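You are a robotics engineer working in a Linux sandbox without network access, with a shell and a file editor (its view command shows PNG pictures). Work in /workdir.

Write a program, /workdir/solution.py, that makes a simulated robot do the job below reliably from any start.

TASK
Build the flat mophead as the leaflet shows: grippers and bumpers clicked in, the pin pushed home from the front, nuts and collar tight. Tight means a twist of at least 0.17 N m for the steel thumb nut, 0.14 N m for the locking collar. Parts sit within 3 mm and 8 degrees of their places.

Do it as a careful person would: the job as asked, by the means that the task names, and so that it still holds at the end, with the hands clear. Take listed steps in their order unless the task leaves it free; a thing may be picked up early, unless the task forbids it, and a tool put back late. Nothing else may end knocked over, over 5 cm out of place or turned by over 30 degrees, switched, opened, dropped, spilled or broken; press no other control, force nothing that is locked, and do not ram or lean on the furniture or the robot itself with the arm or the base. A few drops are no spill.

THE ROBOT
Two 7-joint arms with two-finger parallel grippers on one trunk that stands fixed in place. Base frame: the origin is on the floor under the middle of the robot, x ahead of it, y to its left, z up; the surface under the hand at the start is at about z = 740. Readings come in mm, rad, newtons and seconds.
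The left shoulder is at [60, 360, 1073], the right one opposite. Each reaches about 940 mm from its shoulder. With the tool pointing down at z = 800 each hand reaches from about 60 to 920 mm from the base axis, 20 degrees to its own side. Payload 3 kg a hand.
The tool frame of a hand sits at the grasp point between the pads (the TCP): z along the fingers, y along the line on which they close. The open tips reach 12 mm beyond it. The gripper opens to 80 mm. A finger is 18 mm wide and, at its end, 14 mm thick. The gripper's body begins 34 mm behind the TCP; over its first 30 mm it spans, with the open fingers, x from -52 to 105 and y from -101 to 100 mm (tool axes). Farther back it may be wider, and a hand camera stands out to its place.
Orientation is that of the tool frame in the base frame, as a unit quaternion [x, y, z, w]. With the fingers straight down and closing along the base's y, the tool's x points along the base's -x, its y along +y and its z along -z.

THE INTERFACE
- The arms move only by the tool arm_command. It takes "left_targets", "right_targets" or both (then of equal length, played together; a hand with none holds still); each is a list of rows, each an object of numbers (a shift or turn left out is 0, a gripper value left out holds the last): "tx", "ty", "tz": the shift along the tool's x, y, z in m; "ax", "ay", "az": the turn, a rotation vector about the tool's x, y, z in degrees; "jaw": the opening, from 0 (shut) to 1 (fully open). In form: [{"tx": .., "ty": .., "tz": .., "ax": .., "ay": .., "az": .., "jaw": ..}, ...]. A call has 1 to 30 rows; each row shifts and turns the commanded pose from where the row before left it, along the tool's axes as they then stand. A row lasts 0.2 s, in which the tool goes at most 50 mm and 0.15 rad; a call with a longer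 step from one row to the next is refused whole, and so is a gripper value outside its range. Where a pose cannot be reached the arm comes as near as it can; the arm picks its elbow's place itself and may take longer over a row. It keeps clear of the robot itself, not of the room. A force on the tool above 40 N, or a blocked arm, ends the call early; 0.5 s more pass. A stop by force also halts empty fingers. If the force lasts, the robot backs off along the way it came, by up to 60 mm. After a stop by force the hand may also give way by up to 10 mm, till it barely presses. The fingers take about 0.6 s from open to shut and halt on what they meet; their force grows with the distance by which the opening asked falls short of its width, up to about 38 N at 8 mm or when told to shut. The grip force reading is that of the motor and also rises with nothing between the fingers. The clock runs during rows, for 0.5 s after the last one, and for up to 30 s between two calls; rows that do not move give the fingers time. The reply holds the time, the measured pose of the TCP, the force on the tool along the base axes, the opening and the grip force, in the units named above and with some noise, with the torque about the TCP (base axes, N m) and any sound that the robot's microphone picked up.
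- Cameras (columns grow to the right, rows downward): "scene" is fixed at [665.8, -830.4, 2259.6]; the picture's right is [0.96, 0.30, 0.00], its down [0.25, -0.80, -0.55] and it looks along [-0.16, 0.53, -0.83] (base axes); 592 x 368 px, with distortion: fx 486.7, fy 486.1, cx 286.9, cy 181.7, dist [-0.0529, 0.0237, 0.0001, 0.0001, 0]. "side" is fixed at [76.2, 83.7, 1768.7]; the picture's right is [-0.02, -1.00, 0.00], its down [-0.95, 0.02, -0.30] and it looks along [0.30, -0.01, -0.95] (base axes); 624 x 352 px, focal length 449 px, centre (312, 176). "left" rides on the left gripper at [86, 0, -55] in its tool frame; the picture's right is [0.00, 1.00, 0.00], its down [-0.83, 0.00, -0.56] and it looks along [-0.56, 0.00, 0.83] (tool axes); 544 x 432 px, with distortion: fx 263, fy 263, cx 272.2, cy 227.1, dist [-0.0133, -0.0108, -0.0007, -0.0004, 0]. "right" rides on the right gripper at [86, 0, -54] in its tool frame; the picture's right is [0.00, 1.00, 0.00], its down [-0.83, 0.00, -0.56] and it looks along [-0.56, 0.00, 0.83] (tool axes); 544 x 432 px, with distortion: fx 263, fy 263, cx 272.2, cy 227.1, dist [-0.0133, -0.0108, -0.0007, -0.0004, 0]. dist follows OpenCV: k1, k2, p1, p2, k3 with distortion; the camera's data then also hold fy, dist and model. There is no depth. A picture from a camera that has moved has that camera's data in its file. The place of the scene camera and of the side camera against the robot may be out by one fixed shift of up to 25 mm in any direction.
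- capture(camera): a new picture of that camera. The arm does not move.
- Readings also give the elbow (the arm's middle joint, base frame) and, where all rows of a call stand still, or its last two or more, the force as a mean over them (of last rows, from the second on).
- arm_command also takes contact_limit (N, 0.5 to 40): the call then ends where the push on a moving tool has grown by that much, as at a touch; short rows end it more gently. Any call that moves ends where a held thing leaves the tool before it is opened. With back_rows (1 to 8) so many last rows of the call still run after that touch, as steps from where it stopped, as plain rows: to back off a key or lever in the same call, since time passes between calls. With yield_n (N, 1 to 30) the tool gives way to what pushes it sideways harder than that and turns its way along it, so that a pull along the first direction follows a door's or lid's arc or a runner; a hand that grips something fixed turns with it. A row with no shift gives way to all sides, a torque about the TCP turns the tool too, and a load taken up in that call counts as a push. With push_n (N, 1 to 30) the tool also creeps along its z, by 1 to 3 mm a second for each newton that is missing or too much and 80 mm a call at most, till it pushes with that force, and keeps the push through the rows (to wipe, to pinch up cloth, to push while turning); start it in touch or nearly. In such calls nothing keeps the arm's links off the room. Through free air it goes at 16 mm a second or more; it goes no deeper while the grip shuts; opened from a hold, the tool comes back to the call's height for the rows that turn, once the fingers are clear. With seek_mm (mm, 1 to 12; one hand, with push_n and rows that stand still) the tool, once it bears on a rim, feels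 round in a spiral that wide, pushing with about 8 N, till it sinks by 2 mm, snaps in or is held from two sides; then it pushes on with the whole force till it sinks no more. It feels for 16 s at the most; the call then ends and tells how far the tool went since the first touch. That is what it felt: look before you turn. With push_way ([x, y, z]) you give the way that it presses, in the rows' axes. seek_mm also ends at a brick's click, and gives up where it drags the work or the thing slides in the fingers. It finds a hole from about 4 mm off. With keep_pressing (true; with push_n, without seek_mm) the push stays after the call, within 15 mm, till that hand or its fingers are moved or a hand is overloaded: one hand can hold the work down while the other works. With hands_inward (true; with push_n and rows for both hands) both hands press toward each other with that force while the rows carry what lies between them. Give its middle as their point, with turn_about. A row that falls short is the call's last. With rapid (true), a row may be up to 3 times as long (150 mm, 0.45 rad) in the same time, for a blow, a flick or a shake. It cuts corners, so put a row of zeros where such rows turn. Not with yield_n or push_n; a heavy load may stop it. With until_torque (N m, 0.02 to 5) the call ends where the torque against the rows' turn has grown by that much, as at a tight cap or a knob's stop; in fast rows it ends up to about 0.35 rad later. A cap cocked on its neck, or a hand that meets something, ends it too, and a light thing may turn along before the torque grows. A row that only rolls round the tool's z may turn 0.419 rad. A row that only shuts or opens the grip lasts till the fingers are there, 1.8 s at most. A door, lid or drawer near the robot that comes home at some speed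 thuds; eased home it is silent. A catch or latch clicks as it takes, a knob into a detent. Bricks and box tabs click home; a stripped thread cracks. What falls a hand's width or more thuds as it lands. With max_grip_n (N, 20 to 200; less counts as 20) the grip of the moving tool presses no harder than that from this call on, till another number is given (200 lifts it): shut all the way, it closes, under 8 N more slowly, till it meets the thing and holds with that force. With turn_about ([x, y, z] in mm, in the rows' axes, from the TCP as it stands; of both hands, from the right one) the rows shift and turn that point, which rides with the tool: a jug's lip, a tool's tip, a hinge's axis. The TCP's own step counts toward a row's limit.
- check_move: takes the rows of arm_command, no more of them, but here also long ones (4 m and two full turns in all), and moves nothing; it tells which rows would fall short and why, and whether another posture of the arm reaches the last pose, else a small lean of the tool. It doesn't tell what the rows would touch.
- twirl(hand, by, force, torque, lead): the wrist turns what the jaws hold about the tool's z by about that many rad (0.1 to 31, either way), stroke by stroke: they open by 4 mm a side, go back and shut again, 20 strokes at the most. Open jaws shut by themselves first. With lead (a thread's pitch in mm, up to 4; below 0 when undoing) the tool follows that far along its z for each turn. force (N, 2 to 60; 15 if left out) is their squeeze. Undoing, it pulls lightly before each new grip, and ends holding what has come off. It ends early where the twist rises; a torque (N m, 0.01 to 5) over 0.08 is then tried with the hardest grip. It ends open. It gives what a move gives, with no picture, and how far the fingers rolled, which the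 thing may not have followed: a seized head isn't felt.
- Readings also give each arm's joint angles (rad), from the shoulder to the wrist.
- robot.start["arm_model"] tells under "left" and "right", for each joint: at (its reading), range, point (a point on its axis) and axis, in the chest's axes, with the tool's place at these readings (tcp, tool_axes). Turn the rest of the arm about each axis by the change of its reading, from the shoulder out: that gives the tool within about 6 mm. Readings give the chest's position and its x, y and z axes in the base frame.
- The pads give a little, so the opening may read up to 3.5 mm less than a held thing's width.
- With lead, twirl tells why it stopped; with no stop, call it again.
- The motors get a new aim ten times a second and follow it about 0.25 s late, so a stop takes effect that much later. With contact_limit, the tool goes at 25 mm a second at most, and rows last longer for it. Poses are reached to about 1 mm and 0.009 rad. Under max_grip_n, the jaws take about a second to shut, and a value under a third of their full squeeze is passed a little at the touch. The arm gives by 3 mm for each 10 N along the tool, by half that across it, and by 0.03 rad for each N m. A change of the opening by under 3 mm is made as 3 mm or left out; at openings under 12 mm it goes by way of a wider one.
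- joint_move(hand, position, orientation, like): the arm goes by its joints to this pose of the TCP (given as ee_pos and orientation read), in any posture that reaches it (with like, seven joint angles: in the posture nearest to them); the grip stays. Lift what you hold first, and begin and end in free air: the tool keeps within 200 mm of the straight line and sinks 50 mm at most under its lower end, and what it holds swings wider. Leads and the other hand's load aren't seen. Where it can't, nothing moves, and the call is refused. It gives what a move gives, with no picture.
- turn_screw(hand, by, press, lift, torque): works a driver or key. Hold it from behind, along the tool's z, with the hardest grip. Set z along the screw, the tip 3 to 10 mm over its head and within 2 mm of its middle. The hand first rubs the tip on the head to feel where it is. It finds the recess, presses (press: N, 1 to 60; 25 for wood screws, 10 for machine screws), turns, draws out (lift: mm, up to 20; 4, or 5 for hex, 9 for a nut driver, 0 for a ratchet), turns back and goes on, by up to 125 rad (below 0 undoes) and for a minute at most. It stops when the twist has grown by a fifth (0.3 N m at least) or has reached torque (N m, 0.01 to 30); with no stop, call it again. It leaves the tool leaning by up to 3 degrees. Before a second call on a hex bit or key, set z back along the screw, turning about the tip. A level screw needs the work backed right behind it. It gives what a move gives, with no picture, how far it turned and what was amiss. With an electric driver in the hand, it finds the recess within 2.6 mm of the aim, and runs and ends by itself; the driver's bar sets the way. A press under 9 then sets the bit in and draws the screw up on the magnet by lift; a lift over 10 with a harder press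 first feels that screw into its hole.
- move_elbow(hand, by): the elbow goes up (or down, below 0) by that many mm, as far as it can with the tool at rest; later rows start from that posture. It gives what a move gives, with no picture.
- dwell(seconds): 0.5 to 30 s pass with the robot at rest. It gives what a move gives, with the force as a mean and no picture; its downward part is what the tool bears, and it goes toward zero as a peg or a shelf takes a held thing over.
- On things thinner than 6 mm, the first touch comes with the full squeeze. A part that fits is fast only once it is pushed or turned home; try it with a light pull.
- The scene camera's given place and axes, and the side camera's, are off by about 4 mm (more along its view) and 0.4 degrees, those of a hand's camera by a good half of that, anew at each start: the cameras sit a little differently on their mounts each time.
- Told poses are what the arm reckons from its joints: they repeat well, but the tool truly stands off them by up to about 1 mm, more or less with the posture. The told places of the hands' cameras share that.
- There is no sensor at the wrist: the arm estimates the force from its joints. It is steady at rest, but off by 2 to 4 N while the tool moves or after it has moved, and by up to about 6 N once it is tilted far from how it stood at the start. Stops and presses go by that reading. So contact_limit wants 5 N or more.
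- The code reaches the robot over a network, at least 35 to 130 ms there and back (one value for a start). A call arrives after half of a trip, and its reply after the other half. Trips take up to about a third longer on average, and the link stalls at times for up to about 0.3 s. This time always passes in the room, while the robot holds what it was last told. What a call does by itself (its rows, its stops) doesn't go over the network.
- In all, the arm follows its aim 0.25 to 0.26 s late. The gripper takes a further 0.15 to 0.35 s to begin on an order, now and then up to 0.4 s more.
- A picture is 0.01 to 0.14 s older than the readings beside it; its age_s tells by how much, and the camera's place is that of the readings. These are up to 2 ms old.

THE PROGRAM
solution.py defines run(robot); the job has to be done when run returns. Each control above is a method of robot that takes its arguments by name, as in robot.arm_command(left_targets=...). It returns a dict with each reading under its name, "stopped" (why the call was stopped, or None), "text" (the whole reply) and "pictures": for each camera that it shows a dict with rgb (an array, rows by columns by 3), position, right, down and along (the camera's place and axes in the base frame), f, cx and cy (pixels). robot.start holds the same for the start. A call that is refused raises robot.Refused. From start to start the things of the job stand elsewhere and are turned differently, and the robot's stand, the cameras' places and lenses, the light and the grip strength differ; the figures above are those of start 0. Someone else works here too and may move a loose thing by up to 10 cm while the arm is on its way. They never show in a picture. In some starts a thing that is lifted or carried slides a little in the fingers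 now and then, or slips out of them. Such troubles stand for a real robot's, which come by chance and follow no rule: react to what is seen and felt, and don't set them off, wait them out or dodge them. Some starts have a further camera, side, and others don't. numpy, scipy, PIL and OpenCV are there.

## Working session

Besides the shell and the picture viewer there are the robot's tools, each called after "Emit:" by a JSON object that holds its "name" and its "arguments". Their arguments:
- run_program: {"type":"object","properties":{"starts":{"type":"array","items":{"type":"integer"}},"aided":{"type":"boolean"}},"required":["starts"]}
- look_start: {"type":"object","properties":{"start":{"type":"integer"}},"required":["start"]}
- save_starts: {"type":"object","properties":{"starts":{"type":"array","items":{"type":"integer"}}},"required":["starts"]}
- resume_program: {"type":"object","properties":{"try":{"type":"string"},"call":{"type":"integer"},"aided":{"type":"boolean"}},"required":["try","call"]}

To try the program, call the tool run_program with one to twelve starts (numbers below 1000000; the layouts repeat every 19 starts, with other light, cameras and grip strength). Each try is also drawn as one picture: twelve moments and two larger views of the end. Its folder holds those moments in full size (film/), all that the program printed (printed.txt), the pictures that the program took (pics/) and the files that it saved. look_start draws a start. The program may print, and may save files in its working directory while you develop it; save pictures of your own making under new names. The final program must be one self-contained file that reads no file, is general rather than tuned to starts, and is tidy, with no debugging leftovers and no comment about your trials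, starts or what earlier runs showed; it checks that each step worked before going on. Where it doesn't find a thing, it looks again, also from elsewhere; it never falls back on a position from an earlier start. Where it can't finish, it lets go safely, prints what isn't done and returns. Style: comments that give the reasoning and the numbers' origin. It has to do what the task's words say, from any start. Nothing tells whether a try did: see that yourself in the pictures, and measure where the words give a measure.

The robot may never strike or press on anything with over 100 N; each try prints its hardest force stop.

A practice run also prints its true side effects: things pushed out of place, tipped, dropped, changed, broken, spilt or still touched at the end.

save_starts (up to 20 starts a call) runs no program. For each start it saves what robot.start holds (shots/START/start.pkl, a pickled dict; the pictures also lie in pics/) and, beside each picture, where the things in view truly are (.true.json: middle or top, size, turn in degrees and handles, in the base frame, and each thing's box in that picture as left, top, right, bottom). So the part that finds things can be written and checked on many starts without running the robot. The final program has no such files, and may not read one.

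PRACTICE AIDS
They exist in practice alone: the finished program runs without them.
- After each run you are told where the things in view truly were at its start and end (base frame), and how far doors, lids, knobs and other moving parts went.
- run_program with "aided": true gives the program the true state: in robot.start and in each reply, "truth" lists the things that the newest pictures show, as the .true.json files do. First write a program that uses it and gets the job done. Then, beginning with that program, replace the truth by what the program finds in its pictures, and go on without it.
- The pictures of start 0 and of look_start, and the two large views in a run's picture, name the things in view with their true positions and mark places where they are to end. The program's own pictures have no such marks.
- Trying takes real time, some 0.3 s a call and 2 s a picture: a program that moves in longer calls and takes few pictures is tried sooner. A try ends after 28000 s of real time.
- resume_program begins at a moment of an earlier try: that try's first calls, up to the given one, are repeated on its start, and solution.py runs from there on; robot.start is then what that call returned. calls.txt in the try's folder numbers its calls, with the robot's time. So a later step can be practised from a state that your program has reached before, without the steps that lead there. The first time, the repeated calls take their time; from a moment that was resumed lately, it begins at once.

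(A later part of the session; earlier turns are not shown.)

```bash
cd /workdir && ls -la . src dev exp && cat src/a_geo.py
```

```text
.:
total 80
drwxr-xr-x 10 agent agent  4096 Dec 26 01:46 .
drwxr-xr-x 22 root  root   4096 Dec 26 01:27 ..
drwxr-xr-x  2 agent agent  4096 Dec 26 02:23 __pycache__
drwxr-xr-x  2 agent agent  4096 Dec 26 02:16 dev
drwxr-xr-x  2 agent agent  4096 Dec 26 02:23 exp
drwxr-xr-x  2 agent agent  4096 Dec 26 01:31 pics
drwxr-xr-x 26 agent agent  4096 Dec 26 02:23 runs
drwxr-xr-x 21 agent agent  4096 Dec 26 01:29 shots
-rw-r--r--  1 agent agent 33921 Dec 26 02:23 solution.py
drwxr-xr-x  2 agent agent  4096 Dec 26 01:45 src
drwxr-xr-x  3 agent agent  4096 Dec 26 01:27 start0

dev:
total 104
drwxr-xr-x  2 agent agent  4096 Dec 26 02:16 .
drwxr-xr-x 10 agent agent  4096 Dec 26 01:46 ..
-rw-r--r--  1 agent agent  4479 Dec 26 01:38 ba.py
-rw-r--r--  1 agent agent  2767 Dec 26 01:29 base0.py
-rw-r--r--  1 agent agent  3684 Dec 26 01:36 base1.py
-rwxr-xr-x  1 agent agent   216 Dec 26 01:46 build.sh
-rw-r--r--  1 agent agent   353 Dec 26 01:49 crop.py
-rw-r--r--  1 agent agent  1262 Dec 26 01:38 f8.pkl
-rw-r--r--  1 agent agent   498 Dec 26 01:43 fix8.pkl
-rw-r--r--  1 agent agent  2163 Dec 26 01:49 lib.py
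-rw-r--r--  1 agent agent   293 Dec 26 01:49 mkfix.py
-rw-r--r--  1 agent agent   684 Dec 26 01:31 mont.py
-rw-r--r--  1 agent agent  1268 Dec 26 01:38 t1.py
-rw-r--r--  1 agent agent   737 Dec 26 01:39 t2.py
-rw-r--r--  1 agent agent   764 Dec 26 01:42 t3.py
-rw-r--r--  1 agent agent  3026 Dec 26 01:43 t4.py
-rw-r--r--  1 agent agent  1837 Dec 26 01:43 t5.py
-rw-r--r--  1 agent agent   437 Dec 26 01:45 t6.py
-rw-r--r--  1 agent agent   761 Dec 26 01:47 t7.py
-rw-r--r--  1 agent agent   923 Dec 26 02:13 t8.py
-rw-r--r--  1 agent agent   772 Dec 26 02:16 t9.py
-rw-r--r--  1 agent agent   274 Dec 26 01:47 truth.py
-rw-r--r--  1 agent agent 11202 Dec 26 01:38 vis.py

exp:
total 156
drwxr-xr-x  2 agent agent 4096 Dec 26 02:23 .
drwxr-xr-x 10 agent agent 4096 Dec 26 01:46 ..
-rw-r--r--  1 agent agent 5995 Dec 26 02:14 common.py
-rw-r--r--  1 agent agent 2555 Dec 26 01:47 e1.py
-rw-r--r--  1 agent agent 2732 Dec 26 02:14 e10.py
-rw-r--r--  1 agent agent 1369 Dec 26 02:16 e11.py
-rw-r--r--  1 agent agent 1239 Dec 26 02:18 e12.py
-rw-r--r--  1 agent agent  807 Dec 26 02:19 e13.py
-rw-r--r--  1 agent agent 2075 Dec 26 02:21 e14.py
-rw-r--r--  1 agent agent  502 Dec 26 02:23 e15.py
-rw-r--r--  1 agent agent  752 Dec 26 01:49 e2.py
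-rw-r--r--  1 agent agent 1379 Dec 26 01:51 e3.py
-rw-r--r--  1 agent agent  917 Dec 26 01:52 e4.py
-rw-r--r--  1 agent agent 1021 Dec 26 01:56 e5.py
-rw-r--r--  1 agent agent 1366 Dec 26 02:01 e6.py
-rw-r--r--  1 agent agent  751 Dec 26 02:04 e7.py
-rw-r--r--  1 agent agent  887 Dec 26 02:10 e8.py
-rw-r--r--  1 agent agent 1754 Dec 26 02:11 e9.py
-rw-r--r--  1 agent agent  457 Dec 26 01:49 fix_0.pkl
-rw-r--r--  1 agent agent  457 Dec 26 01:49 fix_1.pkl
-rw-r--r--  1 agent agent  457 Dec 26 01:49 fix_10.pkl
-rw-r--r--  1 agent agent  457 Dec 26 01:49 fix_11.pkl
-rw-r--r--  1 agent agent  457 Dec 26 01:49 fix_12.pkl
-rw-r--r--  1 agent agent  457 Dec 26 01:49 fix_13.pkl
-rw-r--r--  1 agent agent  457 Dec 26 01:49 fix_14.pkl
-rw-r--r--  1 agent agent  457 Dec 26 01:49 fix_15.pkl
-rw-r--r--  1 agent agent  457 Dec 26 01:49 fix_16.pkl
-rw-r--r--  1 agent agent  457 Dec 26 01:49 fix_17.pkl
-rw-r--r--  1 agent agent  457 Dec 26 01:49 fix_18.pkl
-rw-r--r--  1 agent agent  457 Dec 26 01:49 fix_2.pkl
-rw-r--r--  1 agent agent  457 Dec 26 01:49 fix_3.pkl
-rw-r--r--  1 agent agent  457 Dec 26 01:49 fix_4.pkl
-rw-r--r--  1 agent agent  457 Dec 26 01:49 fix_5.pkl
-rw-r--r--  1 agent agent  457 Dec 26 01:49 fix_6.pkl
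-rw-r--r--  1 agent agent  457 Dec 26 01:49 fix_7.pkl
-rw-r--r--  1 agent agent  457 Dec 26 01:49 fix_8.pkl
-rw-r--r--  1 agent agent  457 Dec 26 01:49 fix_9.pkl
-rw-r--r--  1 agent agent  278 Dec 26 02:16 ih.pkl

src:
total 40
drwxr-xr-x  2 agent agent  4096 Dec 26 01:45 .
drwxr-xr-x 10 agent agent  4096 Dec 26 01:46 ..
-rw-r--r--  1 agent agent 10197 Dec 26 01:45 a_geo.py
-rw-r--r--  1 agent agent 10853 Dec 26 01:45 b_vis.py
-rw-r--r--  1 agent agent  6374 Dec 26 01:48 c_arm.py
import itertools

import cv2
import numpy as np
from scipy.spatial.transform import Rotation


# ---------------------------------------------------------------------------------------------
# Geometry. Lengths are in mm and angles in degrees, unless a name says otherwise.
# ---------------------------------------------------------------------------------------------

def rot(axis, degrees):
    return cv2.Rodrigues(np.eye(3)['xyz'.index(axis)] * np.radians(degrees))[0]


def turn_of(matrix):
    """The rotation vector of a matrix, in degrees."""
    return np.degrees(Rotation.from_matrix(matrix).as_rotvec())


def wrap(angle, period=360.0):
    return (angle + period / 2) % period - period / 2


def norm(vector):
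    return float(np.linalg.norm(vector))


class Pose:
    """A rigid placement: outer = R @ inner + p."""

    def __init__(self, p=(0, 0, 0), R=None):
        self.p = np.array(p, float)
        self.R = np.eye(3) if R is None else np.array(R, float)

    def __matmul__(self, other):
        return Pose(self.R @ other.p + self.p, self.R @ other.R)

    def __call__(self, points):
        return np.asarray(points, float) @ self.R.T + self.p

    def __repr__(self):
        return f'({self.p[0]:.1f}, {self.p[1]:.1f}, {self.p[2]:.1f}; yaw {self.yaw:.1f}, lean {self.lean:.1f})'

    @property
    def inv(self):
        return Pose(-self.R.T @ self.p, self.R.T)

    @property
    def yaw(self):
        """Taken from the y axis, which stays level when a tool tilts forward."""
        return float(np.degrees(np.arctan2(-self.R[0, 1], self.R[1, 1])))

    @property
    def lean(self):
        return float(np.degrees(np.arccos(min(1.0, abs(self.R[2, 2])))))

    def moved(self, shift):
        return Pose(self.p + shift, self.R)

    def raised(self, by):
        return self.moved((0, 0, by))

    def at_height(self, z):
        return Pose((*self.p[:2], z), self.R)

    def nudged(self, by):
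        """Shifted by by[:3] and turned by by[3:], both in its own axes."""
        return self @ Pose(by[:3], cv2.Rodrigues(np.radians(by[3:6]))[0])

    def to(self, other):
        """The nudge that takes this pose to the other."""
        step = self.inv @ other
        return np.r_[step.p, turn_of(step.R)]


def level(x, y, z, yaw=0.0):
    return Pose((x, y, z), rot('z', yaw))


def downward(p, yaw=0.0, tilt=0.0):
    """A tool pose with the fingers down, tilted away from the camera's side by tilt."""
    return Pose(p, rot('z', yaw) @ rot('y', 180 - tilt))


def spaced(lo, hi, step):
    count = max(1, int(round((hi - lo) / step)))
    return lo + (np.arange(count) + 0.5) * (hi - lo) / count


class Box:
    """A box along a part's axes. The tone names its colour; drawn tells if its edges are matched."""

    def __init__(self, x, y, z, tone='grey', drawn=True):
        self.lo, self.hi = np.sort(np.array([x, y, z], float), axis=1).T
        self.tone, self.drawn = tone, drawn

    def enter(self, eye, rays, grow=0.0):
        """How far along each ray the solid begins (inf for a miss)."""
        rays = np.where(np.abs(rays) < 1e-9, 1e-9, rays)
        a, b = (self.lo - grow - eye) / rays, (self.hi + grow - eye) / rays
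        near, far = np.minimum(a, b).max(1), np.maximum(a, b).min(1)
        return np.where((near < far) & (far > 0), near, np.inf)

    def distance(self, points):
        out = np.maximum(self.lo - points, points - self.hi)
        return np.linalg.norm(np.maximum(out, 0), axis=1) + np.minimum(out.max(1), 0)

    def outline(self, eye, step):
        """Points along the edges, and the edges' directions there."""
        points, tangents = [], []
        for k in range(3):
            i, j = (k + 1) % 3, (k + 2) % 3
            along = spaced(self.lo[k], self.hi[k], step)
            for a, b in itertools.product((self.lo, self.hi), repeat=2):
                edge = np.empty((len(along), 3))
                edge[:, i], edge[:, j], edge[:, k] = a[i], b[j], along
                points.append(edge)
                tangents.append(np.tile(np.eye(3)[k], (len(along), 1)))
        return np.vstack(points), np.vstack(tangents)


class Round:
    """A cylinder along one of a part's axes; with a bore it is a tube."""

    def __init__(self, axis, at, radius, span, tone='grey', drawn=True, bore=0.0):
        self.k = 'xyz'.index(axis)
        self.across = [i for i in range(3) if i != self.k]
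        self.at, self.radius, self.span = np.array(at, float), radius, np.sort(span)
        self.tone, self.drawn, self.bore = tone, drawn, bore

    def _within(self, eye, rays, radius):
        e, d = eye[self.across] - self.at, rays[:, self.across]
        a, b = (d * d).sum(1) + 1e-12, d @ e
        root = np.sqrt(np.maximum(b * b - a * (e @ e - radius * radius), 0))
        return (-b - root) / a, (-b + root) / a

    def enter(self, eye, rays, grow=0.0):
        d = np.where(np.abs(rays[:, self.k]) < 1e-9, 1e-9, rays[:, self.k])
        a, b = (self.span[0] - grow - eye[self.k]) / d, (self.span[1] + grow - eye[self.k]) / d
        near, far = self._within(eye, rays, self.radius + grow)
        near, far = np.maximum(near, np.minimum(a, b)), np.minimum(far, np.maximum(a, b))
        if self.bore:
            first, last = self._within(eye, rays, self.bore - grow)
            near = np.where((first < near) & (near < last), last, near)
        return np.where((near < far) & (far > 0), near, np.inf)

    def _lift(self, across, along):
        points = np.empty((len(across), 3))
        points[:, self.across], points[:, self.k] = across, along
        return points

    def rims(self, step):
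        points, tangents = [], []
        for radius in filter(None, (self.radius, self.bore)):
            angle = spaced(0, 2 * np.pi, min(step / radius, 0.5))
            ring = np.c_[np.cos(angle), np.sin(angle)]
            for end in self.span:
                points.append(self._lift(self.at + radius * ring, end))
                tangents.append(self._lift(ring[:, ::-1] * [-1, 1], 0))
        return points, tangents

    def outline(self, eye, step):
        """The rims, and the two lines along which the eye's rays graze the side."""
        points, tangents = self.rims(step)
        e = eye[self.across] - self.at
        half = np.arccos(min(1.0, self.radius / (np.hypot(*e) + 1e-9)))
        along = spaced(*self.span, step)
        for angle in np.arctan2(e[1], e[0]) + np.array([-half, half]):
            graze = self.at + self.radius * np.array([np.cos(angle), np.sin(angle)])
            points.append(self._lift(np.tile(graze, (len(along), 1)), along))
            tangents.append(self._lift(np.zeros((len(along), 2)), 1))
        return np.vstack(points), np.vstack(tangents)


class Hole(Round):
    """A narrow bore, of which only the mouths are seen."""

    def __init__(self, axis, at, radius, span):
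        super().__init__(axis, at, radius, span, 'hole')

    def enter(self, eye, rays, grow=0.0):
        return np.full(len(rays), np.inf)

    def outline(self, eye, step):
        return tuple(map(np.vstack, self.rims(step / 2)))


def first_hit(solids, eye, rays, grow=0.0):
    depth = np.array([solid.enter(eye, rays, grow) for solid in solids])
    return depth.min(0), depth.argmin(0)


# ---------------------------------------------------------------------------------------------
# The parts, as measured in close pictures. Each has its origin under its middle, as it stands
# on the table. The frame's x runs along it, and its y points to the back.
# ---------------------------------------------------------------------------------------------

SIDES = (1, -1)
CORNERS = tuple(itertools.product(SIDES, SIDES))
PLATE = 10.0                # the frame's thickness
BLOCK_TOP = 24.0            # the top of the blocks that carry the studs
STUD_X, STUD_TOP = 64.0, 51.0
RING_X, RING_Y, RING_TOP = 124.0, 24.0, 14.0
PEG_X, PEG_Y, PEG_TOP = 176.0, 26.0, 17.0
CLAMP_HOLE = 12.5           # from the clamp's middle
CHEEK, FORK_TOP, FORK_FLOOR, FORK_HOLE = 14.4, 44.8, 18.5, 34.0
SOCKET_TOP = 95.5
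PIN_HEAD, PIN_SHAFT = 17.3, 32.2    # the pin's origin is on its axis, under the head; x to the tip

SHAPES = {
    'frame': [Box((-190, 190), (-45, 45), (0, PLATE), drawn=False)]
    + [Box((s * 42.15, s * 77.85), (-9.85, 9.85), (PLATE, BLOCK_TOP - 0.1), 'black') for s in SIDES]
    + [Round('z', (s * STUD_X, 0), 3, (BLOCK_TOP - 0.1, STUD_TOP), drawn=False) for s in SIDES]
    + [Round('z', (s * RING_X, t * RING_Y), 14.4, (PLATE, RING_TOP), 'black', bore=10.65) for s, t in CORNERS]
    + [Box((s * 22.6, s * 37.85), (t * 5.6, t * 9.9), (PLATE, BLOCK_TOP - 0.1), 'black') for s, t in CORNERS]
    + [Round('z', (s * PEG_X, t * PEG_Y), 4, (PLATE, PEG_TOP), drawn=False) for s, t in CORNERS],
    'gripper': [Round('z', (0, 0), 14.3, (5.5, 14.2), 'blue'), Round('z', (0, 0), 10, (0, 5.5), 'blue', drawn=False)],
    'bumper': [Box((-13.85, 13.85), (-46.8, 46.8), (0.4, 14.9), 'yellow')],
    'fork': [Box((-21.65, 21.65), (-14.2, 14.2), (0.3, 17), 'green'), Round('x', (0, 8.9), 4.8, (-37.1, 37.1), 'green')]
    + [Box((-13.8, 13.8), (s * 7.5, s * CHEEK), (17, FORK_TOP - 0.2), 'green') for s in SIDES]
    + [Hole('y', (0, FORK_HOLE), 4.5, (s * 7.5, s * CHEEK)) for s in SIDES],
    'clamp': [Box((-26.3, 26.3), (-14.35, 14.35), (0, 16.8)), Hole('z', (CLAMP_HOLE, 0), 3.75, (6, 16.8))],
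    'nut': [Round('z', (0, 0), 12, (3, 13.8)), Hole('z', (0, 0), 3, (3, 13.8))],
    'socket': [Box((-11.8, 11.8), (-6.85, 6.85), (0, 33.3), 'black'), Hole('y', (0, 15.4), 4.35, (-6.85, 6.85)),
               Round('z', (0, 0), 15.7, (33.3, 77.8), 'black'), Round('z', (0, 0), 13.9, (77.8, 95), 'black')],
    'pin': [Round('x', (0, 0), 7.2, (-PIN_HEAD, 0), 'red'), Round('x', (0, 0), 3.95, (0, PIN_SHAFT - 0.5))],
    'collar': [Round('z', (0, 0), 19.65, (0.2, 21.7), 'red', bore=15.2)],
}


def fingers(width):
    """The fingers at an opening, in tool axes: the pad with its holder, and the stem above."""
    return [Box(x, (s * (width / 2 + lo), s * (width / 2 + hi)), z)
            for s in SIDES for x, lo, hi, z in (((-9, 9), 0, 14.5, (-6, 10.5)), ((-10.5, 10.5), 9, 21, (-18, -4)),
                                                ((-10.5, 10.5), 12, 27, (-40, -18)))]
```

```bash
cd /workdir && cat src/b_vis.py
```

```text
# ---------------------------------------------------------------------------------------------
# Seeing: a shape's edges are laid over a picture and moved until they lie on its edges.
# ---------------------------------------------------------------------------------------------

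class View:
    """One picture with its camera. fix is the camera's true pose in the axes of the told one."""

    def __init__(self, picture, fix=None):
        self.rgb = np.asarray(picture['rgb'])
        axes = np.array([picture['right'], picture['down'], picture['along']]).T
        self.told = Pose(picture['position'], Rotation.from_matrix(axes).as_matrix())
        self.camera = self.told if fix is None else self.told @ fix
        self.focal = np.array([picture['f'], picture.get('fy', picture['f'])], float)
        self.centre = np.array([picture['cx'], picture['cy']], float)
        self.dist = np.array(picture.get('dist', np.zeros(5)), float)
        self.size = np.array(self.rgb.shape[1::-1])
        self.tool = None
        self.hand = []
        self._maps = {}

    def project(self, points):
        local = self.camera.inv(points)
        x, y = np.moveaxis(local[..., :2] / np.maximum(local[..., 2:], 1e-3), -1, 0)
        k1, k2, p1, p2, k3 = self.dist
        r2 = np.minimum(x * x + y * y, 2.5)     # the lens model folds back outside the picture
        gain = 1 + r2 * (k1 + r2 * (k2 + r2 * k3))
        bent = [x * gain + 2 * p1 * x * y + p2 * (r2 + 2 * x * x), y * gain + 2 * p2 * x * y + p1 * (r2 + 2 * y * y)]
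        return np.stack(bent, -1) * self.focal + self.centre

    def rays(self, pixels):
        flat = (np.asarray(pixels, float).reshape(-1, 1, 2) - self.centre) / self.focal
        flat = cv2.undistortPoints(flat, np.eye(3), self.dist).reshape(-1, 2)
        return np.c_[flat, np.ones(len(flat))] @ self.camera.R.T

    def at_height(self, pixels, z):
        rays = self.rays(pixels)
        return self.camera.p + rays * ((z - self.camera.p[2]) / np.minimum(rays[:, 2:], -1e-3))

    def shows(self, points, others=(), margin=1.0):
        """Which points lie in the picture, hidden neither by the fingers nor by the other things."""
        pixels = self.project(points)
        seen = ((pixels > 4) & (pixels < self.size - 5)).all(-1)
        for solids, pose, grow in self.hand + [(solids, pose, margin) for solids, pose in others]:
            if seen.any():
                eye = pose.inv(self.camera.p)
                seen[seen] = first_hit(solids, eye, pose.inv(points[seen]) - eye, grow)[0] > 1
        return seen

    def map(self, name):
        """Lab colours, or a measure that rises into things of one tone whatever the light."""
        if name not in self._maps:
            if name == 'lab':
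                lab = cv2.cvtColor(self.rgb.astype(np.float32) / 255, cv2.COLOR_RGB2Lab)
                self._maps[name] = cv2.GaussianBlur(lab, (0, 0), 0.6)
            else:
                r, g, b = cv2.split(cv2.GaussianBlur(self.rgb.astype(np.float32), (0, 0), 0.7))
                total = r + g + b + 20
                self._maps.update(black=-0.35 * np.log(total), blue=(b - r) / total, yellow=(g - b) / total,
                                  green=1.3 * (g - r) / total, red=(r - g) / total)
        return self._maps[name]

    def sample(self, name, pixels):
        at = np.asarray(pixels, np.float32)
        return cv2.remap(self.map(name), at[..., 0], at[..., 1], cv2.INTER_LINEAR, borderMode=cv2.BORDER_REPLICATE)


class Edges:
    """Points on edges of a shape, with their normals in a view. side is +1 where the tone lies
    along the normal, -1 where it lies against it and 0 where the contrast may go either way."""

    def __init__(self, view, points, normals, tones, side):
        self.view, self.points, self.normals, self.tones, self.side = view, points, normals, tones, side

    @classmethod
    def of(cls, view, shape, pose, others=(), spacing=3.5):
        """The edges that the view should show, about spacing pixels apart."""
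        eye = pose.inv(view.camera.p)
        drawn = [solid for solid in shape if solid.drawn]
        outlines = [solid.outline(eye, spacing * norm(eye) / view.focal[0]) for solid in drawn]
        points, tangents = (np.vstack(column) for column in zip(*outlines))
        tones = np.concatenate([[solid.tone] * len(line[0]) for solid, line in zip(drawn, outlines)])
        pixels = view.project(pose(points))
        along = view.project(pose(points + tangents * 0.5)) - pixels
        length = np.linalg.norm(along, axis=1)
        keep = view.shows(pose(points), others) & (first_hit(shape, eye, points - eye, -0.06)[0] > 1)
        keep &= length > 0.1 * view.focal[0] / np.linalg.norm(points - eye, axis=1)     # not seen end-on
        points, tones, pixels = points[keep], tones[keep], pixels[keep]
        normals = (along[keep] / length[keep, None])[:, ::-1] * [1, -1]
        side = np.zeros(len(points))
        names = np.array([solid.tone for solid in shape])
        for sign in SIDES if len(points) else ():
            depth, which = first_hit(shape, eye, view.rays(pixels + sign * 0.7 * normals) @ pose.R)
            side += sign * (np.isfinite(depth) & (names[which] == tones))
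        # Of coloured solids only the silhouette is sure to show; bare metal shows its creases too.
        either = np.isin(tones, ('grey', 'hole'))
        side[either] = 0
        keep = either | (side != 0)
        return cls(view, points[keep], normals[keep], tones[keep], side[keep])

    def strength(self, pose, offsets):
        """How much the picture looks like this edge, at offsets (half a pixel apart) along each normal."""
        wider = np.r_[offsets[0] - np.arange(4, 0, -1) / 2, offsets, offsets[-1] + np.arange(1, 5) / 2]
        grid = self.view.project(pose(self.points))[:, None] + wider[None, :, None] * self.normals[:, None]
        lab = self.view.sample('lab', grid)
        strength = np.linalg.norm(lab[:, 5:-3] - lab[:, 3:-5], axis=2)
        for tone in set(self.tones[self.side != 0]):
            rows = (self.tones == tone) & (self.side != 0)
            tint = self.view.sample(tone, grid[rows])
            strength[rows] *= np.clip((tint[:, 8:] - tint[:, :-8]) * self.side[rows, None] / 0.08, 0, 1)
        return strength

    def match(self, pose, reach):
        """Finds the picture's edge within reach pixels of each point; a strong, near one wins."""
        offsets = np.arange(-reach, reach + 0.1, 0.5)
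        strength = self.strength(pose, offsets)
        peaks = np.zeros_like(strength)
        inner = strength[:, 1:-1]
        peaks[:, 1:-1] = np.where((inner >= strength[:, :-2]) & (inner > strength[:, 2:]), inner, 0)
        best = (np.sqrt(peaks) * np.exp(-0.75 * (offsets / reach) ** 2)).argmax(1).clip(1, len(offsets) - 2)
        rows = np.arange(len(best))
        a, b, c = (strength[rows, best + k] for k in (-1, 0, 1))
        offset = offsets[best] + np.clip(0.25 * (a - c) / np.minimum(a - 2 * b + c, -1e-6), -0.25, 0.25)
        self.found = self.view.project(pose(self.points)) + offset[:, None] * self.normals
        self.weight = np.clip((peaks[rows, best] - 0.8) / 2.5, 0, 1)    # grain makes steps of under 1

    def misses(self, pose):
        return ((self.view.project(pose(self.points)) - self.found) * self.normals).sum(1)


class Fit:
    """A pose found in pictures. share is the part of the expected edge points that were met within a
    pixel, count their number, and spread the pose's standard errors in its own axes."""

    def __init__(self, pose, share=0.0, count=0, spread=None, edges=()):
        self.pose, self.share, self.count, self.edges = pose, share, count, edges
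        self.spread = np.full(6, np.inf) if spread is None else spread


def fit_edges(edges_at, pose, slack, reaches=(6, 4, 2.5, 2)):
    """Robust least squares on the pose. slack is how far it may be off, in its own six freedoms."""
    slack = np.array(slack, float) + 1e-4
    start, nudge = pose, np.zeros(6)
    for reach in reaches:
        edges = [e for e in edges_at(pose) if len(e.points)]
        if sum(len(e.points) for e in edges) < 8:
            return Fit(pose)
        for e in edges:
            e.match(pose, reach)

        def misses(by):
            return np.concatenate([e.misses(start.nudged(by)) for e in edges])

        base = misses(nudge)
        slope = np.stack([(misses(nudge + 0.01 * axis) - base) / 0.01 for axis in np.eye(6)], 1)
        trust = np.concatenate([e.weight for e in edges])
        step = np.zeros(6)
        for _ in range(8):
            # Neighbouring points err alike, so each counts as if it were good to 0.8 pixel only.
            weight = trust / (1 + ((base + slope @ step) / (reach / 4)) ** 2) ** 1.5 / 0.8 ** 2
            normal = slope.T @ (slope * weight[:, None]) + np.diag(slack ** -2)
            step = -np.linalg.solve(normal, slope.T @ (weight * base) + nudge / slack ** 2)
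        nudge = nudge + step
        pose = start.nudged(nudge)
    met = np.minimum(2 * trust, 1) * (np.abs(base + slope @ step) < 1)
    return Fit(pose, float(met.mean()), int(met.sum()), np.sqrt(np.diag(np.linalg.inv(normal))), edges)


def fit_shape(views, shape, pose, slack, others=(), reaches=(6, 4, 2.5, 2)):
    return fit_edges(lambda at: [Edges.of(view, shape, at, others) for view in views], pose, slack, reaches)


def camera_fix(view, width):
    """The camera's true place on its mount, from the two black pads, whose place in the tool is known.

    The told turn of the camera is good to 0.25 degrees, which matters little so near by.
    """
    points, inward = [], []
    for s in SIDES:
        y, z = s * (width / 2 + np.linspace(2, 7.5, 8)), np.linspace(-3, 8, 14)
        points += [np.c_[0 * y + 8.5, y, 0 * y + 10.15], np.c_[0 * y - 8.5, y, 0 * y - 5.15],
                   np.c_[0 * z + 8.5, 0 * z + s * (width / 2 + 9.5), z]]
        inward += [[0, 0, -1]] * 8 + [[0, 0, 1]] * 8 + [[0, -s, 0]] * 14
    points, inward = np.vstack(points), np.array(inward, float)
    tangents = np.cross(inward, [1, 0, 0])

    def edges_at(pose):
        pixels = view.project(pose(points))
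        normals = (view.project(pose(points + tangents)) - pixels)[:, ::-1] * [1, -1]
        normals /= np.linalg.norm(normals, axis=1)[:, None]
        side = np.sign(((view.project(pose(points + inward)) - pixels) * normals).sum(1))
        return [Edges(view, points, normals, np.array(['black'] * len(points)), side)]

    slack = (6, 6, 6, 0, 0, 0.3)
    starts = [view.tool.moved(view.camera.R @ shift) for shift in itertools.product((-2.5, 2.5), (-2.5, 2.5), (-4, 4))]
    best = max((fit_edges(edges_at, start, slack, (10, 6, 3, 2)) for start in starts), key=lambda fit: fit.share)
    best = fit_edges(edges_at, best.pose, slack, (2, 2))
    return view.told.inv @ view.tool @ best.pose.inv @ view.camera, best.share
```

```bash
cd /workdir && cat src/c_arm.py; cat exp/common.py; cat dev/build.sh dev/lib.py dev/truth.py dev/crop.py
```

```text
# ---------------------------------------------------------------------------------------------
# Moving
# ---------------------------------------------------------------------------------------------

class Trouble(Exception):
    """A step did not go as it should; it may be tried again."""


class Link:
    """The robot, with its latest readings."""

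    def __init__(self, robot):
        self.robot, self.readings = robot, robot.start

    def call(self, control, **arguments):
        try:
            reply = getattr(self.robot, control)(**arguments)
        except self.robot.Refused as refusal:
            raise Trouble(f'{control} was refused: {refusal}') from None
        if 'left_ee_pos' in reply:
            self.readings = reply
        return reply


def as_row(step):
    return dict(zip(('tx', 'ty', 'tz', 'ax', 'ay', 'az'), map(float, np.r_[step[:3] / 1000, step[3:]])))


STILL = {'tx': 0.0}


class Arm:
    def __init__(self, link, name):
        self.link, self.name = link, name
        self.side = 1 if name == 'left' else -1
        start = link.robot.start
        model = start['arm_model'][name]
        chest = Pose(start['chest position'], np.array(start['chest axes']).T)
        self.zero, self.limits = np.array(model['at']), np.array(model['range'])
        self.pivots, self.axes = chest(model['point']), np.array(model['axis']) @ chest.R.T
        self.tool_at_zero = chest @ Pose(model['tcp'], Rotation.from_matrix(np.array(model['tool_axes']).T).as_matrix())
        self.fix = Pose()
        self.mounts = []

    def read(self, what):
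        return self.link.readings[f'{self.name}_{what}']

    @property
    def pose(self):
        return Pose(self.read('ee_pos'), Rotation.from_quat(self.read('orientation')).as_matrix())

    @property
    def joints(self):
        return np.array(self.read('joint angles'), float)

    @property
    def width(self):
        return float(self.read('grip_width'))

    @property
    def force(self):
        return np.array(self.read('ft_force'), float)

    def forward(self, joints):
        """The tool's pose at these joint angles (rad), and its Jacobian."""
        chain, pivots, axes = Pose(), [], []
        for pivot, axis, angle in zip(self.pivots, self.axes, joints - self.zero):
            pivots.append(chain(pivot))
            axes.append(chain.R @ axis)
            turn = cv2.Rodrigues(axis * angle)[0]
            chain = chain @ Pose(pivot - turn @ pivot, turn)
        tool = chain @ self.tool_at_zero
        return tool, np.vstack([np.cross(axes, tool.p - np.array(pivots)).T, np.array(axes).T])

    def solve(self, pose, swivel=0.0, near=None):
        """Joint angles that reach the pose well within their ranges, or None.

        The third joint is held at swivel. At 0 the elbow stands straight over the line from the
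        shoulder to the wrist, where it is farthest from walls, the table and the other arm.
        """
        if near is None:
            out = pose.p - 200 * pose.R[:, 2] - self.pivots[0]
            bearing = np.degrees(np.arctan2(out[1], out[0]))
            roll = self.side * (pose.yaw - bearing)
            roll = wrap(roll - np.degrees(self.limits[6].mean())) + np.degrees(self.limits[6].mean())
            near = [np.radians(-self.side * bearing) - swivel, 0.4, 0, 2.0, 0, 0.8, np.radians(roll)]
        joints, free = np.array(near, float), [0, 1, 3, 4, 5, 6]
        joints[2] = swivel
        for _ in range(25):
            tool, jacobian = self.forward(joints)
            error = np.r_[pose.p - tool.p, cv2.Rodrigues(pose.R @ tool.R.T)[0].ravel()]
            if norm(error[:3]) < 0.2 and norm(error[3:]) < 0.002:
                # Under 0.7 rad the elbow is all but straight and the arm can't follow short rows.
                margins = np.minimum(joints - self.limits[:, 0], self.limits[:, 1] - joints)
                return joints if margins.min() > 0.04 and joints[3] > 0.7 else None
            step = np.linalg.lstsq(jacobian[:, free], error, rcond=1e-7)[0]
            joints[free] += step * min(1.0, 0.5 / np.abs(step).max())
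        return None

    def rows(self, rows, **options):
        for first in range(0, len(rows), 30):
            reply = self.link.call('arm_command', **{f'{self.name}_targets': rows[first:first + 30]}, **options)
            if reply['stopped']:
                break
        return reply

    def line(self, *goals, stride=40.0, rest=0, jaw=None, **options):
        """Goes straight through the goals, stride mm a row at most, and then rests for some rows."""
        rows, here = [], self.pose
        for goal in goals:
            whole = here.to(goal)
            count = int(max(1, np.ceil(norm(whole[:3]) / stride), np.ceil(norm(whole[3:]) / 7)))
            way = [here.nudged(whole * k / count) for k in range(count + 1)]
            rows += [as_row(a.to(b)) for a, b in zip(way, way[1:])]
            here = goal
        if jaw is not None:
            rows[0]['jaw'] = jaw / 80
        return self.rows(rows + [STILL] * rest, **options)

    def settle(self, goal, within=0.35, tries=4):
        """The joints stick by up to 1 mm, so what the readings still lack is asked for again."""
        for _ in range(tries):
            if norm(goal.p[:2] - self.pose.p[:2]) < within and abs(goal.p[2] - self.pose.p[2]) < 0.7 and norm(self.pose.to(goal)[3:]) < 0.45:
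                break
            self.line(goal, rest=1)

    def posture(self, pose, joints):
        return self.link.call('joint_move', hand=self.name, position=pose.p.tolist(),
                              orientation=Rotation.from_matrix(pose.R).as_quat().tolist(), like=joints.tolist())

    def jaw(self, width, **options):
        return self.rows([{'jaw': float(np.clip(width / 80, 0, 1))}], **options)

    def view_of(self, picture):
        view = View(picture, self.fix)
        # The camera's pose is told in finer steps than the tool's, so the tool is placed from it.
        self.mounts.append(view.told.inv @ self.pose)
        mount = Pose(np.median([m.p for m in self.mounts], axis=0), Rotation.from_matrix([m.R for m in self.mounts]).mean().as_matrix())
        view.tool = view.told @ mount
        view.hand = [(fingers(self.width), view.tool, 1.5)]
        return view

    def look(self):
        return self.view_of(self.link.call('capture', camera=self.name)['pictures'][self.name])


import pickle
np.set_printoptions(precision=2, suppress=True, linewidth=200)
KIND = {'bare mop frame': 'frame', 'cloth gripper': 'gripper', 'end bumper': 'bumper', 'swivel fork': 'fork', 'saddle clamp': 'clamp',
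        'steel thumb nut': 'nut', 'pole socket': 'socket', 'pivot pin': 'pin', 'locking collar': 'collar'}
def extra(rep):
    skip = ('left_', 'right_', 'chest', 'time_s', 'left joints', 'right joints')
    return ' | '.join(l for l in rep['text'].split('\n') if not l.startswith(skip + ('stops so far',)))
def truths(rep):
    t = rep.get('truth') or []
    if isinstance(t, dict): t = t.get('things', [])
    return t
def true_poses(rep, kind):
    out = []
    for t in truths(rep):
        if KIND.get(t['name'], t['name']) == kind: out.append(level(t['centre'][0], t['centre'][1], 740, t['yaw']))
    return out
def say(tag, arm, rep):
    print(f"{tag}: t{rep['time_s']} {arm.pose} F{arm.force} M{np.array(arm.read('moment'))} w{arm.width} g{arm.read('gripper_force')} {extra(rep)[:150]}")
N = [0]
def keep(view, name):
    N[0] += 1
    pickle.dump((view.rgb, view.camera.p, view.camera.R, view.focal, view.centre, view.dist, view.tool.p, view.tool.R), open(f'v{N[0]:03d}_{name}.pkl', 'wb'))
def setup(robot):
    link = Link(robot); L, R = Arm(link, 'left'), Arm(link, 'right')
    for a in (L, R):
        pic = robot.start.get('pictures', {}).get(a.name) if robot.start['time_s'] == 0 else None
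        if pic is None:
            a.fix = Pose(*pickle.load(open(f'/workdir/exp/fix_{START}.pkl', 'rb'))[a.name])
        else:
            a.fix, share = camera_fix(a.view_of(pic), a.width)
    return link, L, R
def jump(arm, pose, tag='jump'):
    q = arm.solve(pose)
    if q is None: raise Trouble(f'no IK {pose}')
    rep = arm.posture(pose, q)
    if tag: say(tag, arm, rep); print('    dq', arm.joints - q)
    return rep
def pick(arm, kind, rough, grip, opening, slack=(4, 4, 1, 0, 0, 6), squeeze=None):
    """grip: tool pose in the part's axes"""
    jump(arm, (rough @ grip).raised(45), None)
    arm.jaw(opening)
    v = arm.look(); keep(v, kind)
    f = fit_shape([v], SHAPES[kind], rough, slack)
    print(kind, rough, f.pose, round(f.share, 2), f.count, f.spread)
    grasp = f.pose.at_height(740) @ grip
    arm.line(grasp.raised(15)); 
    say('down', arm, arm.line(grasp, rest=1))
    say('shut', arm, arm.jaw(0, **({'max_grip_n': squeeze} if squeeze else {})))
    v = arm.look(); keep(v, 'held0')
    f = fit_shape([v], SHAPES[kind], f.pose, (2, 2, 1, 0.3, 0.3, 3 if slack[5] else 0))
    inhand = v.tool.inv @ f.pose
    print('in hand', inhand, round(f.share, 2), f.count, f.spread)
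    arm.line(grasp.raised(90))
    return inhand
def hover_fit(arm, kind, inhand, frame, extra_solids=()):
    v = arm.look(); keep(v, 'hover')
    held = v.tool @ inhand
    ff = fit_shape([v], SHAPES['frame'], frame, (3, 3, 1.5, 0.3, 0.3, 1), [(SHAPES[kind], held)] + [(s, frame @ p) for s, p in extra_solids])
    fh = fit_shape([v], SHAPES[kind], held, (1, 1, 0.5, 0.5, 0.5, 1))
    print('frame', ff.pose, round(ff.share, 2), ff.count, ff.spread, 'held', inhand.to(v.tool.inv @ fh.pose), round(fh.share, 2), fh.count, fh.spread)
    return ff.pose, v.tool.inv @ fh.pose
def after(arm, kind, frame, seat):
    v = arm.look(); keep(v, 'after')
    f = fit_shape([v], SHAPES[kind], frame @ seat, (2, 2, 3, 1, 1, 2))
    ff = fit_shape([v], SHAPES['frame'], frame, (3, 3, 1.5, 0.3, 0.3, 1), [(SHAPES[kind], f.pose)])
    print('after', ff.pose.inv @ f.pose, round(f.share, 2), f.spread, ff.pose)
    return ff.pose
def options(arm, rough, grips, seats, frame):
    best = None
    for g in grips:
        for s in seats:
            a, b = arm.solve(rough @ g), arm.solve(frame @ s @ g)
            if a is None or b is None: continue
            cost = abs(wrap((rough @ g).yaw)) + 2 * abs(wrap((frame @ s @ g).yaw))
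            if best is None or cost < best[0]: best = (cost, g, s)
    return best[1], best[2]
def mount(arm, kind, rough, grips, seats, frame, opening, above, push, slack=(4, 4, 1, 0, 0, 6), built=(), release=45):
    grip, seat = options(arm, rough, grips, seats, frame)
    inhand = pick(arm, kind, rough, grip, opening, slack)
    goal = frame @ seat @ inhand.inv
    jump(arm, goal.raised(above + 60), None)
    frame, _ = hover_fit(arm, kind, inhand, frame, built)
    goal = frame.at_height(740) @ seat @ inhand.inv
    arm.line(goal.raised(above + 12), rest=1)
    frame, inhand = hover_fit(arm, kind, inhand, frame, built)
    frame = level(*frame.p[:2], 740, frame.yaw)
    goal = frame @ seat @ inhand.inv
    print('goal', goal)
    arm.line(goal.raised(above + 4), stride=3)
    say('touch', arm, arm.line(goal.raised(-4), stride=1.5, contact_limit=5))
    if arm.pose.p[2] > goal.p[2] + 2.5: say('seek', arm, arm.rows([STILL] * 10, push_n=push, seek_mm=4))
    else: say('push', arm, arm.rows([STILL] * 8, push_n=push))
    v = arm.look(); keep(v, 'pushed')
    arm.jaw(release)
    arm.line(arm.pose.raised(45))
    frame = after(arm, kind, frame, seat)
    arm.line(arm.pose.raised(60))
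    return level(*frame.p[:2], 740, frame.yaw)
def park(arm):
    jump(arm, downward((400, 450 * arm.side, 1020), 20 * arm.side), None)

_call = Link.call
def _logged(self, control, **kw):
    rep = _call(self, control, **kw)
    if rep['stopped'] and ('limit' in rep['stopped'] or 'blocked' in rep['stopped']): print('!!', control, rep.get('time_s'), rep['stopped'][:110])
    return rep
Link.call = _logged
def lying(x, y, heading, z=7.2, pitch=6):
    return Pose((x, y, 740 + z), rot('z', heading) @ rot('y', pitch))
def jump2(arm, pose, tag=None):
    b = np.degrees(np.arctan2(*(pose.p - 200 * pose.R[:, 2] - arm.pivots[0])[1::-1]))
    q = arm.solve(pose, 0, [np.radians(-arm.side * b), 0.4, 0, 2.2, -1.9, 0.6, -0.5])
    if q is None: raise Trouble(f'no IK {pose}')
    rep = arm.posture(pose, q)
    if tag: say(tag, arm, rep); print('    dq', arm.joints - q)
def park(arm):
    jump(arm, downward((420, 370 * arm.side, 1020), 0), None)
#!/bin/bash
# usage: build.sh exp/file.py  -> solution.py = src a..c + exp/common.py + file
cd /workdir; cat src/a_geo.py src/b_vis.py src/c_arm.py exp/common.py "$1" > solution.py; python3 -m py_compile solution.py
import sys,glob,pickle,os,json
for _f in sorted(glob.glob('/workdir/src/[a-w]_*.py')): exec(compile(open(_f).read(),_f,'exec'))
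def overlay(v,fits,size=330,pad=12,name='',box=None):
    items=[(e,f.pose) for f in fits for e in f.edges if e.view is v]
    if box is None:
        px=np.vstack([v.project(P(e.points)) for e,P in items]) if items else np.array([[0,0],v.size])
        lo=np.maximum(px.min(0)-pad,0).astype(int); hi=np.minimum(px.max(0)+pad,v.size).astype(int)
    else: lo,hi=np.array(box[:2]),np.array(box[2:])
    scale=size/max(hi-lo)
    im=(255*(v.rgb[lo[1]:hi[1],lo[0]:hi[0],::-1]/255.)**0.7).astype(np.uint8)
    im=cv2.resize(im,None,fx=scale,fy=scale,interpolation=cv2.INTER_CUBIC)
    for e,P in items:
        for p,w in zip(v.project(P(e.points)),e.weight*(np.abs(e.misses(P))<1)):
            q=(p-lo+0.5)*scale-0.5; cv2.circle(im,tuple((q*4).round().astype(int)),4,(0,255,0) if w>0.3 else (0,0,255),-1,cv2.LINE_AA,2)
    im=cv2.rotate(im,cv2.ROTATE_180); o=np.zeros((size+2,size+2,3),np.uint8); o[:im.shape[0],:im.shape[1]]=im
    cv2.putText(o,name,(3,12),0,0.45,(255,255,255),1)
    return o
def tile(ims,cols,out='/workdir/pics/m1.png'):
    ims=list(ims)
    while len(ims)%cols: ims.append(ims[0]*0)
    cv2.imwrite(out,np.vstack([np.hstack(ims[i:i+cols]) for i in range(0,len(ims),cols)]))
class FakeRobot:
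    def __init__(s,i): s.start=pickle.load(open(f'/workdir/shots/{i}/start.pkl','rb'))
np.set_printoptions(precision=2, suppress=True, linewidth=200)
def loadv(f):
    rgb,p,R,focal,centre,dist,tp,tR=pickle.load(open(f,'rb'))
    v=View(dict(rgb=rgb,position=p,right=R[:,0],down=R[:,1],along=R[:,2],f=focal[0],fy=focal[1],cx=centre[0],cy=centre[1],dist=dist))
    v.tool=Pose(tp,tR); return v
def crops(files,box=(172,230,372,400),size=420,cols=3,gamma=0.7):
    ims=[]
    for f in files:
        v=loadv(f); im=(255*(v.rgb[box[1]:box[3],box[0]:box[2],::-1]/255.)**gamma).astype(np.uint8)
        s=size/im.shape[1]; im=cv2.rotate(cv2.resize(im,None,fx=s,fy=s,interpolation=cv2.INTER_CUBIC),cv2.ROTATE_180)
        cv2.putText(im,os.path.basename(f)[:-4],(3,12),0,0.45,(255,255,255),1); ims.append(im)
    tile(ims,cols)
import glob,json
def all_truth(i):
    out=[]
    for f in glob.glob(f'/workdir/shots/{i}/pics/*.true.json'):
        for t in json.load(open(f))['things']:
            if not any(u['name']==t['name'] and u['centre']==t['centre'] for u in out): out.append(t)
    return out
exec(open('/workdir/dev/lib.py').read())
run=glob.glob(f'/workdir/runs/{int(sys.argv[1]):03d}_*')[0]
files=[glob.glob(f'{run}/v{int(n):03d}_*.pkl')[0] for n in sys.argv[2].split(',')]
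box=eval(sys.argv[3]) if len(sys.argv)>3 else (172,230,372,400)
crops(files,box,int(sys.argv[4]) if len(sys.argv)>4 else 420,int(sys.argv[5]) if len(sys.argv)>5 else 3)
```

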